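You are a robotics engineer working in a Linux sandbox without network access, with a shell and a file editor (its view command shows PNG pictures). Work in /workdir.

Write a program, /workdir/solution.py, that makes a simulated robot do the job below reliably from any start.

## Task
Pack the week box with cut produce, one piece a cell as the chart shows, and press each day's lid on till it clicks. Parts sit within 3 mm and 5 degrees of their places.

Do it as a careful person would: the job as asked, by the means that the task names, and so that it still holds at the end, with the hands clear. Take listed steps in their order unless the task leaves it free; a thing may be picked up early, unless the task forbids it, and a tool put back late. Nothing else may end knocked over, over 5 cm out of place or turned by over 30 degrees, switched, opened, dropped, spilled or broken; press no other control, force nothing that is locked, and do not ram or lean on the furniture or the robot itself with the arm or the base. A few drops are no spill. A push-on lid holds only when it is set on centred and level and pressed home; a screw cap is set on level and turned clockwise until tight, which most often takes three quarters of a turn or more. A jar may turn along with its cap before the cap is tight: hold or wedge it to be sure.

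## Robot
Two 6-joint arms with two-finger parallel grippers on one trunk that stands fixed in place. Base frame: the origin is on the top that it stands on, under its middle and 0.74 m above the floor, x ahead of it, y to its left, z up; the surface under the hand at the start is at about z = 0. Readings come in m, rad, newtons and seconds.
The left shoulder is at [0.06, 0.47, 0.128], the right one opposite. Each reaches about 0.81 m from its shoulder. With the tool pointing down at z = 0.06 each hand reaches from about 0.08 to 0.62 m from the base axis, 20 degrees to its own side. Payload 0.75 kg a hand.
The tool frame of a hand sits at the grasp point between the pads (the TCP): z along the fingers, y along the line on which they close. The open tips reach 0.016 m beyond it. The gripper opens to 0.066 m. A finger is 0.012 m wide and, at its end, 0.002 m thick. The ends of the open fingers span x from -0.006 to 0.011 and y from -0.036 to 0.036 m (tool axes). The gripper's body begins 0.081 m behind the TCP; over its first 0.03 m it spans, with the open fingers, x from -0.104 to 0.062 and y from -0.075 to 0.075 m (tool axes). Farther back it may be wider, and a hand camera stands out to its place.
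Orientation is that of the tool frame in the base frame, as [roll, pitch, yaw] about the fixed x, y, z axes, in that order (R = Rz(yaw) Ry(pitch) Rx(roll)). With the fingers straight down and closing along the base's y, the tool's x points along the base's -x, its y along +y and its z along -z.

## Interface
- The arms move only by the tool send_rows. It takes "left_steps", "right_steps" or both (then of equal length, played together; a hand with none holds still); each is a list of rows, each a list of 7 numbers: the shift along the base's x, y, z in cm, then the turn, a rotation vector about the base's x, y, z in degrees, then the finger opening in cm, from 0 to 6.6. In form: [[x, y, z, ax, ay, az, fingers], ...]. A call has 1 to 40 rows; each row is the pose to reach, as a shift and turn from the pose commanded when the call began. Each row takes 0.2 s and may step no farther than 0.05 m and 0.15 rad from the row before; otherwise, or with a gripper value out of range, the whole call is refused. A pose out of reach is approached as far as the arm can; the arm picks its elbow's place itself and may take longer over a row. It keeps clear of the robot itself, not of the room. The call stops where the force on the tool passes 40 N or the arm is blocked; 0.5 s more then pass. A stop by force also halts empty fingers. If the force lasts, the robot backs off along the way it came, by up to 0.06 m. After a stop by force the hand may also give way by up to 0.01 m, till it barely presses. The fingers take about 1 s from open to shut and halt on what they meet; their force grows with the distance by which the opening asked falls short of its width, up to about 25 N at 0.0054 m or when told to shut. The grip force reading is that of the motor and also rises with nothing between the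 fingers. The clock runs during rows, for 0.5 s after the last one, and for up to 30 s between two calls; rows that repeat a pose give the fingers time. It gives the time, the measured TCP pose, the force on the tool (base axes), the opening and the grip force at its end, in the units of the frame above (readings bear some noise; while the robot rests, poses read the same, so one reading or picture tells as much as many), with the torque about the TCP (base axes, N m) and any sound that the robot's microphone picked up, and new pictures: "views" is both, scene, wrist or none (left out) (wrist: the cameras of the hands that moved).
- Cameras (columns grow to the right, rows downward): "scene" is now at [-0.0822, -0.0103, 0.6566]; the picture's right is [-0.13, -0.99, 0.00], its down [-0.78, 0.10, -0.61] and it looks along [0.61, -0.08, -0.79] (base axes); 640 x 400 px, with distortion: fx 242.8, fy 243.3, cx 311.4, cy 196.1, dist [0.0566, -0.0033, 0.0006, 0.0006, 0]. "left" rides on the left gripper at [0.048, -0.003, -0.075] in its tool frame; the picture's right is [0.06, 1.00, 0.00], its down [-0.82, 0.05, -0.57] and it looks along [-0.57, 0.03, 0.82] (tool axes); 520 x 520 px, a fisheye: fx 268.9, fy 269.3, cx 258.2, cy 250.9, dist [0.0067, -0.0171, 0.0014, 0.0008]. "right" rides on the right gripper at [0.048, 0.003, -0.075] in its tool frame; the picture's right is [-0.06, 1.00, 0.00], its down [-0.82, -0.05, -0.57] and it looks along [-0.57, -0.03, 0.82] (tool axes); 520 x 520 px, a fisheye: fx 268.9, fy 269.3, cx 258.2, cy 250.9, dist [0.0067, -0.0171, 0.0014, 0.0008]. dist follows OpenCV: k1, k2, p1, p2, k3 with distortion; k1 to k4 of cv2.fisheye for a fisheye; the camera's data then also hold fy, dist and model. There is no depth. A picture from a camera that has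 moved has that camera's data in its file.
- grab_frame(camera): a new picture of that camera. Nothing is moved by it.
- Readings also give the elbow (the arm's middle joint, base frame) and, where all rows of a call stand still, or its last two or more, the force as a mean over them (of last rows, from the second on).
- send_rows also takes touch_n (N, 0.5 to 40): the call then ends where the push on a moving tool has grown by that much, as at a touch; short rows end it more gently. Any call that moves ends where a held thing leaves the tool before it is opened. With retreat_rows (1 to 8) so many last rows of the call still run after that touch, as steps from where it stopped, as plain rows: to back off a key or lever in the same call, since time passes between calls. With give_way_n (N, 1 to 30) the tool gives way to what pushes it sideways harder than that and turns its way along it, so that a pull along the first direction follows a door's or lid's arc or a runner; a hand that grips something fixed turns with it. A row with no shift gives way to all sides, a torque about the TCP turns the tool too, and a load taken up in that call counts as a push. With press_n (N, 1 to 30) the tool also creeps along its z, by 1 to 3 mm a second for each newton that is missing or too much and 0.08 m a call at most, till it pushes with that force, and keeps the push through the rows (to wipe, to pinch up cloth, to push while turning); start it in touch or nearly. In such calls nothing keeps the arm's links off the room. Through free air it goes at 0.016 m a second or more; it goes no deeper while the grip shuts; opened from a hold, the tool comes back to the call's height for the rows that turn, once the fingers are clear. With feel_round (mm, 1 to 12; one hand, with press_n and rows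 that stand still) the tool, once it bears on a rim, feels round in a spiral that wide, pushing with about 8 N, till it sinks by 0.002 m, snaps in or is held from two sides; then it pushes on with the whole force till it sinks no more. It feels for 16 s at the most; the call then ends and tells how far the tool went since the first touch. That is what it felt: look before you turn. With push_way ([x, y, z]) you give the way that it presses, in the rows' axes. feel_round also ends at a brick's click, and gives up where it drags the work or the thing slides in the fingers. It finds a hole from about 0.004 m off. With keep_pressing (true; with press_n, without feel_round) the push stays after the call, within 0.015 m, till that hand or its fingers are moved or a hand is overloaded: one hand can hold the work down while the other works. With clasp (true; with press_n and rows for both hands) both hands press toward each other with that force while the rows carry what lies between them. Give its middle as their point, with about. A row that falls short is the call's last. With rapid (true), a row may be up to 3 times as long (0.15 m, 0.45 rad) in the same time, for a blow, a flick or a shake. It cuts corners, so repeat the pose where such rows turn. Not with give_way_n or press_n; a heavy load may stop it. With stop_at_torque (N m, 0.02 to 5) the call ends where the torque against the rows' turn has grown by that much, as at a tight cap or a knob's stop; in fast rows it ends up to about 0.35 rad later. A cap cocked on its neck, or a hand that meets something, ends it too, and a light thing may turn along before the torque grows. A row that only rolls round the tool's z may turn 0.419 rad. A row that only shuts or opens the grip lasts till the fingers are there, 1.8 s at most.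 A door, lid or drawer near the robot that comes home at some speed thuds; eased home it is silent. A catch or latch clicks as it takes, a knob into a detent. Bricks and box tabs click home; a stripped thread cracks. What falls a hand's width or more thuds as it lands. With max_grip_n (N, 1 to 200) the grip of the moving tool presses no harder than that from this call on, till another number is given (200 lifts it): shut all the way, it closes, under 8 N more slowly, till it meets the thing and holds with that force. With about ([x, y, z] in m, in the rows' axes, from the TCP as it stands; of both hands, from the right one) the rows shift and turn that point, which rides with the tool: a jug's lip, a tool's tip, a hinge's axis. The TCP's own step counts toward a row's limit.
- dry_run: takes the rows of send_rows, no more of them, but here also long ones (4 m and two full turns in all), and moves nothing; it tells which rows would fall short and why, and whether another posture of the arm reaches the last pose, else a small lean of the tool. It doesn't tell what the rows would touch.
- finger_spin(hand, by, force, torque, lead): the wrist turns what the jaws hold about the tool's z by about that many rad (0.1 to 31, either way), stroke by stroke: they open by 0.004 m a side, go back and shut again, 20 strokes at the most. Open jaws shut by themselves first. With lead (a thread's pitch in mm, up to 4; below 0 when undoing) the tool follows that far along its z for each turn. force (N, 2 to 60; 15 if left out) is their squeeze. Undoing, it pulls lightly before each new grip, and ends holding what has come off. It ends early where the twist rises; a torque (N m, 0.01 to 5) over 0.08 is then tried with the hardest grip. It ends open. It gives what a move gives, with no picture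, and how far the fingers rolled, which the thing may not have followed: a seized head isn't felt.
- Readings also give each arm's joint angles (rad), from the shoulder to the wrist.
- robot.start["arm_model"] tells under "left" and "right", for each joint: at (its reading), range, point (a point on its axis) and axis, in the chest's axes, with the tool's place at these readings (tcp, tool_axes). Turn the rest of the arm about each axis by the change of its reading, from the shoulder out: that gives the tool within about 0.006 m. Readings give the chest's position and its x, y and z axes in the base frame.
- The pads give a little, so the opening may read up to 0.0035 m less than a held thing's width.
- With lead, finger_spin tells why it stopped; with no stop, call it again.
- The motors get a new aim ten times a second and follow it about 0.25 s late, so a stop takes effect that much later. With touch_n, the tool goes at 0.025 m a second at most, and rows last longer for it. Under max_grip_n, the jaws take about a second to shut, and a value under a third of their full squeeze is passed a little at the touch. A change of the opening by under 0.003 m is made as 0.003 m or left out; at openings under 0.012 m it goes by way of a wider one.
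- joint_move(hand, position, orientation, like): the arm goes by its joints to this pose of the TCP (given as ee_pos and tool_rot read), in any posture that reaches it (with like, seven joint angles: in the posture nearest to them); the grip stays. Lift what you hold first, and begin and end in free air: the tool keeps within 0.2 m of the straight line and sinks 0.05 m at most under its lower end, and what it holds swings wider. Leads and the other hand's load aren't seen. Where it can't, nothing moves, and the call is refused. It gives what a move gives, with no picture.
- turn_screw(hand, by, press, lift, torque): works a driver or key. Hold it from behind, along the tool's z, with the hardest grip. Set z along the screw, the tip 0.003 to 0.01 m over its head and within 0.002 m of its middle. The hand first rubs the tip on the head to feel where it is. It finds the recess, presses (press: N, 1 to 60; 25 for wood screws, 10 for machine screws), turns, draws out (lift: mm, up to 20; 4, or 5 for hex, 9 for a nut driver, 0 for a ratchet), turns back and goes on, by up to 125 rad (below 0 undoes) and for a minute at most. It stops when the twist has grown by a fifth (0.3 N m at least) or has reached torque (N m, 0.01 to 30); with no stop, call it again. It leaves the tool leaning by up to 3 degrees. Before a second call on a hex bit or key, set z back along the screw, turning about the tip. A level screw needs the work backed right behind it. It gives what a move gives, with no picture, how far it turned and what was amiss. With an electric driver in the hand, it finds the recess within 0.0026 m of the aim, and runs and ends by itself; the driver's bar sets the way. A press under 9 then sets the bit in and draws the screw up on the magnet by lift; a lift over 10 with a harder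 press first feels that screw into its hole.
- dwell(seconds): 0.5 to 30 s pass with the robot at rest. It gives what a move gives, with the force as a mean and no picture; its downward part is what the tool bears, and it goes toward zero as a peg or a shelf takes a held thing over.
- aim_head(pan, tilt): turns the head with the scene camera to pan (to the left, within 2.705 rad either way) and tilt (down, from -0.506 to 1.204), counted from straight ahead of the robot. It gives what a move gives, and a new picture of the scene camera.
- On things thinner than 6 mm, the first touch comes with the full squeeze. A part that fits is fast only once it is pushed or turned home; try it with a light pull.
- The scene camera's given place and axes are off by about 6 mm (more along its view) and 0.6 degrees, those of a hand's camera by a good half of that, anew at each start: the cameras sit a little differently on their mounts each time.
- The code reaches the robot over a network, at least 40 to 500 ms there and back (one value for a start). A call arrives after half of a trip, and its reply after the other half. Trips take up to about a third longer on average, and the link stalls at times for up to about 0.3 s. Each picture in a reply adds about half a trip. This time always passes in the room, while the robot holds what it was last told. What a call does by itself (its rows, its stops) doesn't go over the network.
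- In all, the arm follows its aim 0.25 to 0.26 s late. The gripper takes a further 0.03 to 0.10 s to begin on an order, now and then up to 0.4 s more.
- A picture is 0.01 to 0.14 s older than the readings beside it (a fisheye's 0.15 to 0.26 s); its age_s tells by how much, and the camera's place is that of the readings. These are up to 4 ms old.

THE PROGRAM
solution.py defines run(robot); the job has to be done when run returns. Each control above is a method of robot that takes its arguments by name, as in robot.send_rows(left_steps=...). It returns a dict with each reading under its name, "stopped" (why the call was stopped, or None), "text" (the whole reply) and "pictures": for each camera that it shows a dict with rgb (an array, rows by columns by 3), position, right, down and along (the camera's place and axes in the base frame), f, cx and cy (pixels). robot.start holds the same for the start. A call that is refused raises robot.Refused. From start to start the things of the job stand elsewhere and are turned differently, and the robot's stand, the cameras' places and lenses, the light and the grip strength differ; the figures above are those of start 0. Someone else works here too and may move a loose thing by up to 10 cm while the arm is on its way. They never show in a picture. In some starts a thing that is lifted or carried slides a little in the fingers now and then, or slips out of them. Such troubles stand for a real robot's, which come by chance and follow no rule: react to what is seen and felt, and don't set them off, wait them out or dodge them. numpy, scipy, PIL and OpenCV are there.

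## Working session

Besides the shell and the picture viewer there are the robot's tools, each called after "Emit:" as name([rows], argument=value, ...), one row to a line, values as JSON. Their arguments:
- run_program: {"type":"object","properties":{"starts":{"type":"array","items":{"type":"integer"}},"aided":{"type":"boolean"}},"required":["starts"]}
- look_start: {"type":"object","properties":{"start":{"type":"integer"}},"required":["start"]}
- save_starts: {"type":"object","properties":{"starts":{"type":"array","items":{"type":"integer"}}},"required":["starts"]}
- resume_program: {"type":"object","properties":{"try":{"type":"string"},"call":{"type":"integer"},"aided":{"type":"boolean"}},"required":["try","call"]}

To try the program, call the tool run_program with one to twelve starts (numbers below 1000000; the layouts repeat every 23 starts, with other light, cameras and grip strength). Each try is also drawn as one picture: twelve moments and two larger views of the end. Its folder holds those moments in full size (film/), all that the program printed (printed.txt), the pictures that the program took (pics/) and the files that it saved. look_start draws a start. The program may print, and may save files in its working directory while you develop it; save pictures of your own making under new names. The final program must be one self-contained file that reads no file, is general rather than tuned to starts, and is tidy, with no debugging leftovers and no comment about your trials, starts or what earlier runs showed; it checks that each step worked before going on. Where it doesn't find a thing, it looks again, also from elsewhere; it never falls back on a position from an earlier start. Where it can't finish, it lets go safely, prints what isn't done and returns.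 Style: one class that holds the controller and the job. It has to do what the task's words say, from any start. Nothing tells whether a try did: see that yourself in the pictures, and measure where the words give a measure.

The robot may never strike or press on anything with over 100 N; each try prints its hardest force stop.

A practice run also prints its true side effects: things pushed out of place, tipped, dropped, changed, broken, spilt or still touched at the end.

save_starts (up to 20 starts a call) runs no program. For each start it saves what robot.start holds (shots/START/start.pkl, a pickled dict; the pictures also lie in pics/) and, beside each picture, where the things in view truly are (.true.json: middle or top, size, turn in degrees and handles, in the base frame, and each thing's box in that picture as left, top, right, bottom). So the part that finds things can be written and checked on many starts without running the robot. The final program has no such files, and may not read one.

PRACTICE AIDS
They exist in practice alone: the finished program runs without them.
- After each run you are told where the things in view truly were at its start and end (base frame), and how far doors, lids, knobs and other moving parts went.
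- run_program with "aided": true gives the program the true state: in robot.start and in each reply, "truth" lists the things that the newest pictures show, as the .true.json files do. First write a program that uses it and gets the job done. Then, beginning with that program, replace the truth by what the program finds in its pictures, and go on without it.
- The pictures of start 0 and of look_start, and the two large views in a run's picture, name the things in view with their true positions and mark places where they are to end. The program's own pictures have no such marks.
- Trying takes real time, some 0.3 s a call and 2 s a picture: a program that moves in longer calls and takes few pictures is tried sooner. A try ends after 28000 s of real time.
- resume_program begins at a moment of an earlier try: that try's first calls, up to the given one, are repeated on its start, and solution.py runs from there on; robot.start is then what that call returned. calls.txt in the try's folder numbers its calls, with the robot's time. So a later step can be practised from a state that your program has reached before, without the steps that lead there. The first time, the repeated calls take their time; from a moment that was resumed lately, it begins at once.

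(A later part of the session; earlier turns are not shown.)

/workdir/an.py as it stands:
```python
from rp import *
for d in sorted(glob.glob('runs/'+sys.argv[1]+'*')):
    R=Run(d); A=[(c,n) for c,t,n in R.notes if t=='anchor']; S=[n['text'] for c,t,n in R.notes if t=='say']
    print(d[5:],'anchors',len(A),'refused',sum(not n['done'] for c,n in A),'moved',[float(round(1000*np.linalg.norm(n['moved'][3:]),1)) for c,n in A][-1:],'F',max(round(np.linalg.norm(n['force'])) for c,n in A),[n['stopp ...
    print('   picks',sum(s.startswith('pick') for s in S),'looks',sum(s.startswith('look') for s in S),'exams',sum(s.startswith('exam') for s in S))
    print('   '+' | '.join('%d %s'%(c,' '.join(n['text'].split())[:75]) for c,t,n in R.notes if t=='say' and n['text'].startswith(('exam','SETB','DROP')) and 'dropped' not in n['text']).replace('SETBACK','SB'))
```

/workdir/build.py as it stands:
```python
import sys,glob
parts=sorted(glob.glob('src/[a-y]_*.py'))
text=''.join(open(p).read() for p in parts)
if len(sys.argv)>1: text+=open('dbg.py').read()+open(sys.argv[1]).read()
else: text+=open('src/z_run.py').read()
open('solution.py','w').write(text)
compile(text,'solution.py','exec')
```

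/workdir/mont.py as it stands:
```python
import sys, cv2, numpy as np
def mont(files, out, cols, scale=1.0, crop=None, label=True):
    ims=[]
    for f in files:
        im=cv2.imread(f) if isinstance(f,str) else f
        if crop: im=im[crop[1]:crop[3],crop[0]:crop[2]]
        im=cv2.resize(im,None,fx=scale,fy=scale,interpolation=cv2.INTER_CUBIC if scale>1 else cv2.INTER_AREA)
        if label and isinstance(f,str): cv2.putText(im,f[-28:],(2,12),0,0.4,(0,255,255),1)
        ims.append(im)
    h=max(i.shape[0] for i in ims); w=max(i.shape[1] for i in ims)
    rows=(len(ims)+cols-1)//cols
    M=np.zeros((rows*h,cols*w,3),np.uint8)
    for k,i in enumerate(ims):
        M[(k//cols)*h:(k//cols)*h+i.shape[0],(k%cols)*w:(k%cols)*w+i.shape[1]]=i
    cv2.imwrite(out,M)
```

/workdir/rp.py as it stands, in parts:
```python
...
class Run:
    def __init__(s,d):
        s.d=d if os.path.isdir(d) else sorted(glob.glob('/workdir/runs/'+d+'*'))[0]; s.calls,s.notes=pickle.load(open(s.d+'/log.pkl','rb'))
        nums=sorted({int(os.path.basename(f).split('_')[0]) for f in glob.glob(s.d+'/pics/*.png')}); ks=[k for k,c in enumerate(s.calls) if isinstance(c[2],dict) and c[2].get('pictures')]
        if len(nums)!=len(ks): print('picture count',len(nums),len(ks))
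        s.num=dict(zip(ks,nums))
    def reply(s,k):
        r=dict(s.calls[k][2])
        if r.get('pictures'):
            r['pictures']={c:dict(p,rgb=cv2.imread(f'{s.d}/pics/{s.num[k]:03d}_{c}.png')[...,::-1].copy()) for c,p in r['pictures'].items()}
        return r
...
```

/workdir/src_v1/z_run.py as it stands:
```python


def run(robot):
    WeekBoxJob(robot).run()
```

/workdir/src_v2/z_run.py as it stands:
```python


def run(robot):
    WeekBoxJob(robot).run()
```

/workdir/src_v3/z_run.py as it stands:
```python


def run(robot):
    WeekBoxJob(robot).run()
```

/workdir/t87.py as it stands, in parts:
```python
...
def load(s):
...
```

```bash
cd /workdir; python3 an.py 034 | cut -c1-900; python3 - <<'E'
from rp import *
ims=[]
for d in sorted(glob.glob('runs/034*')):
    R=Run(d); print(d,sum('snap' in str(r.get('heard')) for n,kw,r in R.calls)); ims.append(R.reply(len(R.calls)-1)['pictures']['scene']['rgb'][60:300,120:480,::-1])
mont(ims,'v/a.png',2,1.6)
E
```

```text
034_start70 anchors 3 refused 0 moved [0.2] F 3 []
   picks 0 looks 0 exams 0
   33 DROP 0 0.37 [ 0.137 -0.09 0.112] | 79 DROP 1 0.00 [-0.063 -0.312 0.106] | 119 DROP 2 0.14 [ 0.113 -0.246 0.106] | 157 DROP 3 0.31 [ 0.028 -0.236 0.111] | 198 DROP 4 0.35 [ 0.121 -0.049 0.106] | 212 SB Friday's lid isn't where it was | 221 SB Friday's lid isn't where it was
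034_start71 anchors 2 refused 0 moved [0.0] F 12 []
   picks 0 looks 0 exams 0
   32 DROP 0 0.63 [ 0.118 -0.024 0.113] | 69 DROP 1 0.00 [-0.054 -0.288 0.105] | 108 DROP 2 0.62 [ 0.077 -0.103 0.114] | 147 DROP 3 0.80 [ 0.011 -0.113 0.116] | 188 DROP 4 0.43 [ 0.114 -0.073 0.109]
034_start72 anchors 2 refused 0 moved [0.0] F 11 []
   picks 0 looks 0 exams 0
   30 DROP 0 0.67 [ 0.063 -0.009 0.114] | 70 DROP 1 0.59 [-0.045 -0.084 0.114] | 107 DROP 2 0.00 [ 0.091 -0.329 0.105] | 143 DROP 3 0.00 [-0.014 -0.288 0.107] | 182 DROP 4 0.29 [ 0.13 -0.05 0.106]
034_start73 anchors 2 refused 0 moved [0.1] F 6 []
   picks 0 looks 0 exams 0
   30 DROP 0 0.00 [ 0.254 -0.299 0.101] | 69 DROP 1 0.00 [-0.027 -0.327 0.107] | 106 DROP 2 0.00 [ 0.145 -0.303 0.105] | 144 DROP 3 0.16 [ 0.049 -0.242 0.111] | 182 DROP 4 0.00 [ 0.187 -0.009 0.099]
runs/034_start70 5
runs/034_start71 5
runs/034_start72 5
runs/034_start73 5
```

View /workdir/v/a.png

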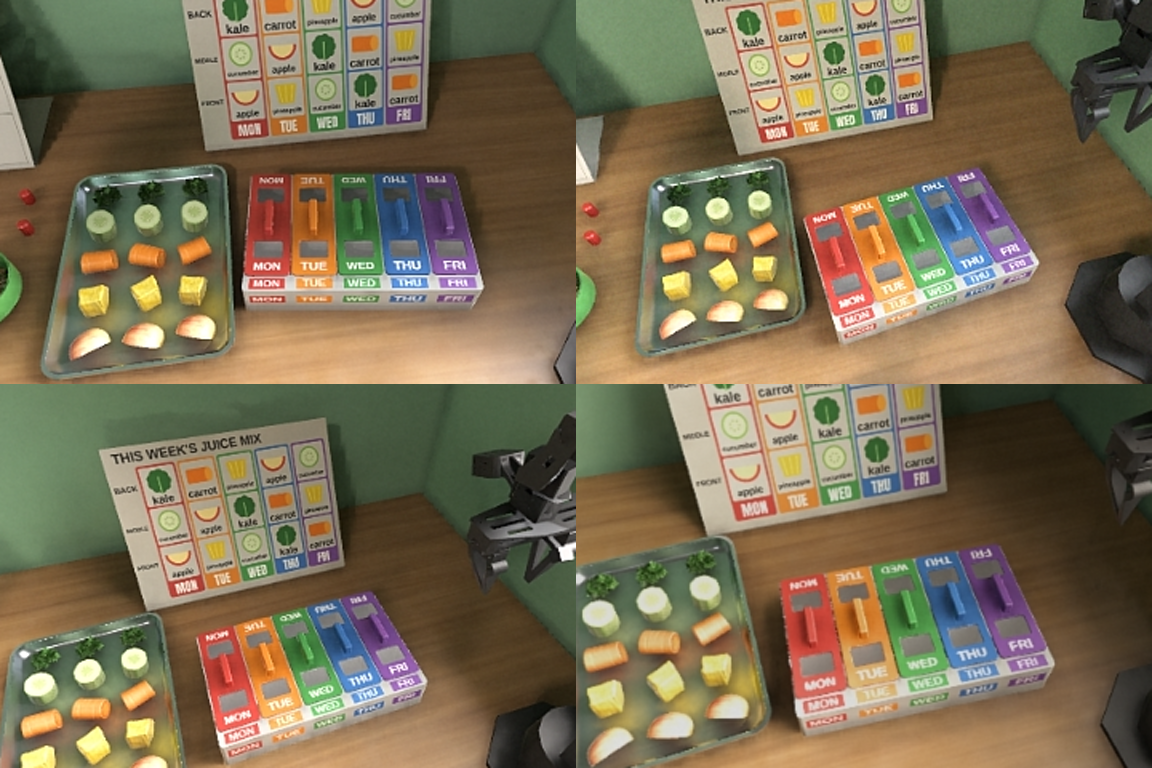

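View /workdir/runs/033_start139/film.png

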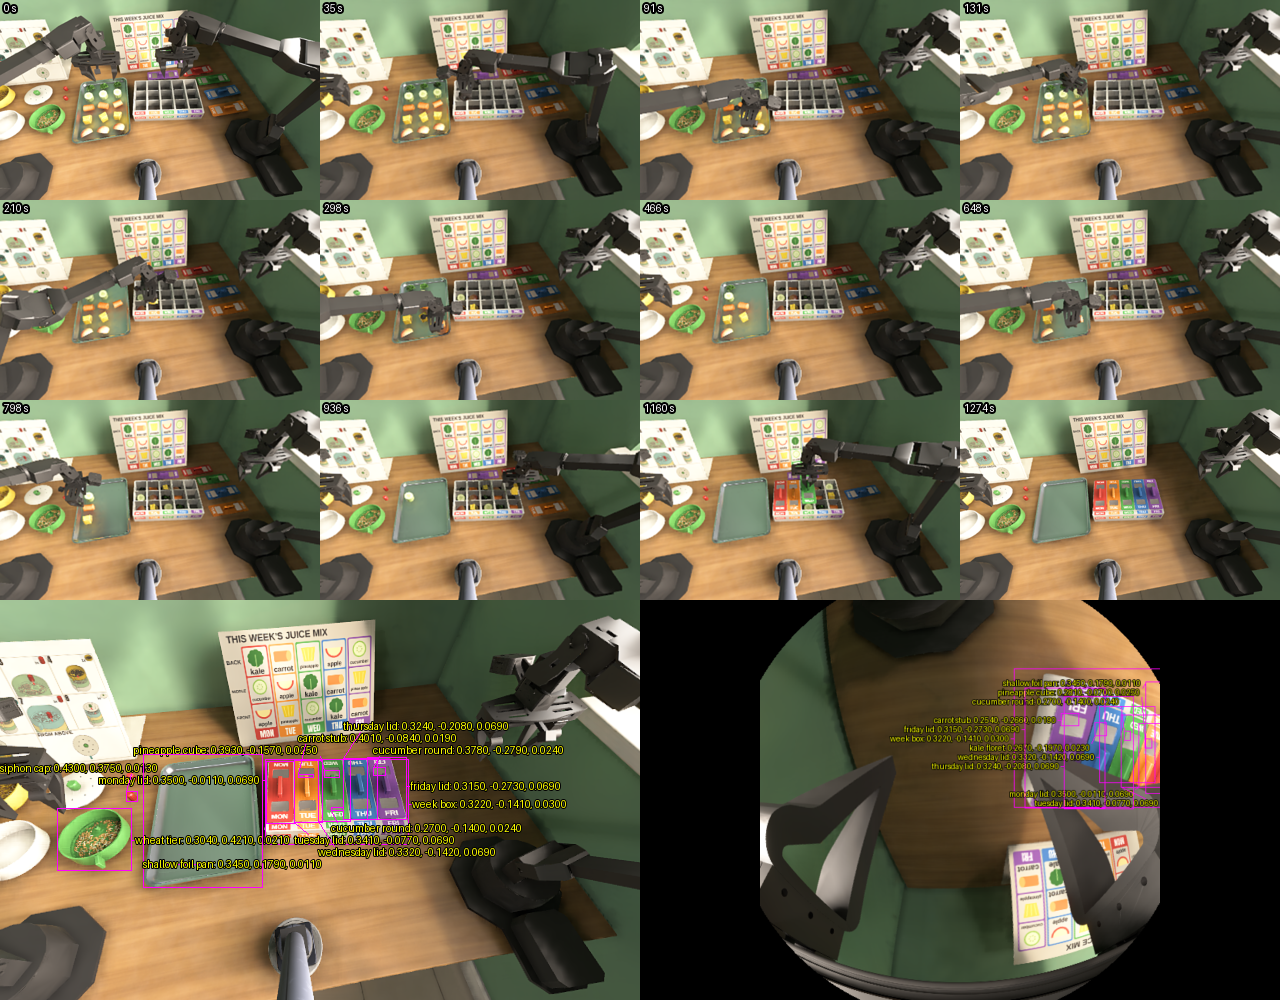

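```bash
cd /workdir; ls runs/033_start139 runs/033_start139/film; python3 -c "
import json
T=json.load(open('shots/139/pics/000_scene.true.json')); print(T.keys()); print(T['things'][0]); print(T['things'][1]); print({k:v for k,v in T.items() if k!='things'})"
```

```text
runs/033_start139:
calls.txt
film
film.png
log.pkl
pics
printed.txt
solution.py

runs/033_start139/film:
00_0s.png
01_35s.png
02_91s.png
03_131s.png
04_210s.png
05_298s.png
06_466s.png
07_648s.png
08_798s.png
09_936s.png
10_1160s.png
11_1274s.png
dict_keys(['time_s', 'things'])
{'name': 'week box', 'centre': [0.323, -0.142, 0.03], 'size': [0.332, 0.212, 0.06], 'yaw': -98.0, 'tilt': 0, 'foot_top_z': [0.0, 0.06], 'box': [265, 158, 409, 243]}
{'name': 'kale floret', 'centre': [0.472, 0.252, 0.023], 'size': [0.048, 0.037, 0.038], 'yaw': -85.0, 'tilt': 0, 'foot_top_z': [0.004, 0.042], 'box': [172, 169, 190, 183]}
{'time_s': 0.0}
```

```bash
cd /workdir; rm -rf src_v3; cp -r src src_v3; python3 build.py; cp solution.py before_tidy.py; awk 'length>120{print FILENAME":"FNR": "$0}' src/*.py | sed 's/^src\///' | cut -c1-200; python3 - <<'E'
import ast,re,collections
s=open('solution.py').read(); t=ast.parse(s)
names=collections.Counter(re.findall(r'[A-Za-z_]\w*',s))
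print('once:',[n.name for n in ast.walk(t) if isinstance(n,(ast.FunctionDef,ast.ClassDef)) and names[n.name]<2],
 {n.id for n in ast.walk(t) if isinstance(n,ast.Name) and isinstance(n.ctx,ast.Store) and names[n.id]<2})
for f in ast.walk(t):
    if isinstance(f,ast.FunctionDef):
        st={n.id for n in ast.walk(f) if isinstance(n,ast.Name) and isinstance(n.ctx,ast.Store)}|{a.arg for a in f.args.args}; ld={n.id for n in ast.walk(f) if isinstance(n,ast.Name) and isinstance(n.ctx,ast.Load)}
        if st-ld-{'_','self'}: print(f.name,st-ld)
kw={k.arg for n in ast.walk(t) if isinstance(n,ast.Call) and getattr(n.func,'id','')=='SimpleNamespace' for k in n.keywords}|{n.attr for n in ast.walk(t) if isinstance(n,ast.Attribute) and isinstance(n.ctx,ast.Store)}
print('attrs',kw-{n.attr for n in ast.walk(t) if isinstance(n,ast.Attribute) and isinstance(n.ctx,ast.Load)})
E
which black ruff pyflakes pycodestyle yapf autopep8
```

```text
a_head.py:236:     hue = hue - 22 * ramp(np.float32(rgb[..., 1]), 128, 255) * ramp(np.float32(rgb[..., 0]), 235, 255)      # strong light turns red to yellow
a_head.py:375:             found.append((offsets - values[count + k], strength, in_view, np.hstack([slopes @ chain, blooms[owner]]), owner))
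a_head.py:409:     templates = [balanced(top, beside)] + [(0.5 if day in closed else 0.15) * balanced(label, ~label if day in closed else top)
b_pieces.py:23:         return SimpleNamespace(kind=kind, points=points, held=resting(points, (rolls, 0, 0)), size=np.ptp(points, axis=0),
b_pieces.py:101:     rings = [middle + (outline[::every] - middle) * scale for every, scale in ((1, 1), (2, 0.87), (4, 0.6), (8, 0.3), (2, 1.2))]
b_pieces.py:111:     values = features.take(np.ravel_multi_index((maps, rows, columns), features.shape)[:, None] + steps @ [1, features.shape[2]])
b_pieces.py:123:     return SimpleNamespace(shape=shape, kind=shape.kind, score=scores.max(), frame=shifted(frames[frame], *shifts[shift]),
b_pieces.py:139:     return max((refine_piece(views, fit_piece(views, shape, place, reach)) for shape in shapes), key=lambda each: each.score)
b_pieces.py:154:         probes = np.clip(project(view, place + plane_points((-0.025, 0.025, -0.025, 0.025), 0.005, 0.02)), -BORDER, None)
b_things.py:22:     score, frame = scan(view, [grey], [balanced(tray & ~inside(points, TRAY_OUTLINE, -0.016), ~tray)], bounds, step, frames, reach)
b_things.py:35:     return fit_flat(view, warmth(view), rectangle(TRAY_OUTLINE, TRAY_RIM, -1, 0.025), guess, (0.01, 0.01, 0.04), (6, 4, 3, 2))
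b_things.py:91:         templates.append(balanced(column & ~cells, (inside(points - [0, y, 0], (0, 1, -0.045, 0.045)) & ~column) | cells))
c_robot.py:76:         if any(point[2] < BASE_HEIGHT and self.bearing(hand, point)[1] < BASE_RADIUS for point in apply(goal, KNUCKLES)):
c_robot.py:105:             stopped = self.reading["stopped"] or "out of reach" in self.reading["text"] and f"the {hand} hand fell short"
c_robot.py:148:                 self.robot.joint_move, hand=hand, position=arm.command[:3, 3].tolist(), like=self.reading[hand + "_joint angles"],
c_robot.py:263:         mean, covariance = np.r_[state[own], np.zeros(6)], block_diag(doubt[np.ix_(own, own)], np.diag(PICTURE_DOUBT ** 2))
c_robot.py:270:             parts.append((view.chroma, view.mask, np.concatenate([lid_edges(day_y(day), BOX_TOP - LID_PLUG) for day in self.closed])))
c_robot.py:271:         values, posterior, support = align(view, parts, lambda at: [inverse(camera(at)) @ flat(*at[12:15])] * len(parts),
c_robot.py:294:         values, posterior, _ = align(view, [(image, view.lens_mask, model)], lambda at: [inverse(arm.camera @ twist(at))],
d_box.py:10:             return self.fit_box(view, (10, 7, 5, 3, 2, 1.5), np.r_[values[:12], box[:2, 3], yaw_of(box), values[15:]], True)
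d_box.py:45:         greys = np.float32(np.vstack([sample(view.rgb, project(view, cells))[in_view(view, cells)] for view in views])) + 1
e_look.py:40:             self.travel("right", self.within_reach("right", self.card_foot @ hand_pose((-back, aside, 0.2), 0, rad(10))))
e_look.py:90:         return [kind for kind in KINDS for _ in range(self.wanted(kind) - sum(piece.kind == kind for piece in self.pieces))]
e_look.py:95:         self.pieces = [piece for kind in KINDS for piece in [each for each in ranked if each.kind == kind][:self.wanted(kind)]]
e_look.py:128:         """Places to look from: the one where a thing was lost, then a grid over bounds in the box's frame, the nearest first."""
e_look.py:163:         behind_box = not inside(sight[0], BOX_CELLS) and (inside(sight, BOX_OUTLINE) & (sight[:, 2] < BOX_TOP + 0.02)).any()
e_look.py:169:         if any(self.chart[cell] == piece.kind and distance(self.cell_frame(cell), piece.frame) < 0.04 for cell in self.packed):
e_look.py:188:         matches = [best_piece(views, [shape], np.r_[place[:2], floor + lift], 0.02) for shape in self.likely_shapes() for lift in lifts]
e_look.py:189:         seen = max(matches, key=lambda each: each.score * (1 if each.kind in missing else 0.8) * (1 if each.frame[2, 3] == floor else 0.93))
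e_look.py:212:             seen = best_piece([view], [shape for shape in SHAPES if shape.usual or shape.kind == piece.kind], place, 0.014)
f_plan.py:9:             cv2.fillConvexPoly(heights, cv2.convexHull(np.int32((points[:, 1::-1] - TABLE[2::-2]) / TERRAIN_STEP + 0.5)), float(z))
f_plan.py:21:                     raise_to(loose, points[piece.shape.points[:, 2] >= level], piece.frame[2, 3] + level + 0.3 * piece.shape.size[2])
f_plan.py:36:         return 3000 * firm.max() + 100 * loose.max() + 20 * loose.sum() + 200 * np.clip(self.right_edge - points[:, 1].min(), 0, 0.05)
f_plan.py:50:             found = [self.grasp(hand, piece, terrain, play, *way) for way in product(rad(range(0, 360, angle)), TILTS, heights)]
f_plan.py:68:         is_plain = shape.usual and not crosswise and abs(askew) < 0.1 and height == shape.grip_height and len(failed) < 2
f_plan.py:97:                  if all(np.linalg.norm(spot - other.frame[:3, 3]) > 0.054 for other in self.pieces if other is not piece)]
g_pack.py:60:             self.move(hand, at_height(goal, height) if seen else self.within_reach(hand, shifted(self.where(hand), z=0.03)))
h_lids.py:44:             ways.append(SimpleNamespace(day=day, goal=goal, grip=grip, heading=heading, width=width, opening=opening, cost=cost))
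h_lids.py:82:         self.arms["right"].load = apply(held, plane_points((-0.099, 0.099, -0.033, 0.033), 0.066, LID_PLATE).reshape(-1, 3))
h_lids.py:91:         fits = [fit_lid(view, view.open_mask, hand_frame @ twist([0, pitch, 0, slid, 0, 0]) @ inverse(grasp.grip), doubt, (8, 5, 3, 2, 1.5))
h_lids.py:163:                 self.overlook("right", self.seat(day)[:3, 3], self.bearing("right", self.seat(day)[:3, 3])[0] + turned, 0.17)
h_lids.py:165:             lid, share = fit_lid(view, view.mask, self.seat(day), (0.01, 0.01, 0.03, 0.003, 0.003, 0.002), (5, 3, 2, 1.5))
h_lids.py:214:         undone = [f"{DAYS[day]}'s {ROWS[row]} cell" for day, row in np.ndindex(len(DAYS), len(ROWS)) if (day, row) not in self.packed]
once: ['__init__'] set()
attrs set()which: no black in (/usr/local/sbin:/usr/local/bin:/usr/sbin:/usr/bin:/sbin:/bin)
which: no ruff in (/usr/local/sbin:/usr/local/bin:/usr/sbin:/usr/bin:/sbin:/bin)
which: no pyflakes in (/usr/local/sbin:/usr/local/bin:/usr/sbin:/usr/bin:/sbin:/bin)
which: no pycodestyle in (/usr/local/sbin:/usr/local/bin:/usr/sbin:/usr/bin:/sbin:/bin)
which: no yapf in (/usr/local/sbin:/usr/local/bin:/usr/sbin:/usr/bin:/sbin:/bin)
which: no autopep8 in (/usr/local/sbin:/usr/local/bin:/usr/sbin:/usr/bin:/sbin:/bin)
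```

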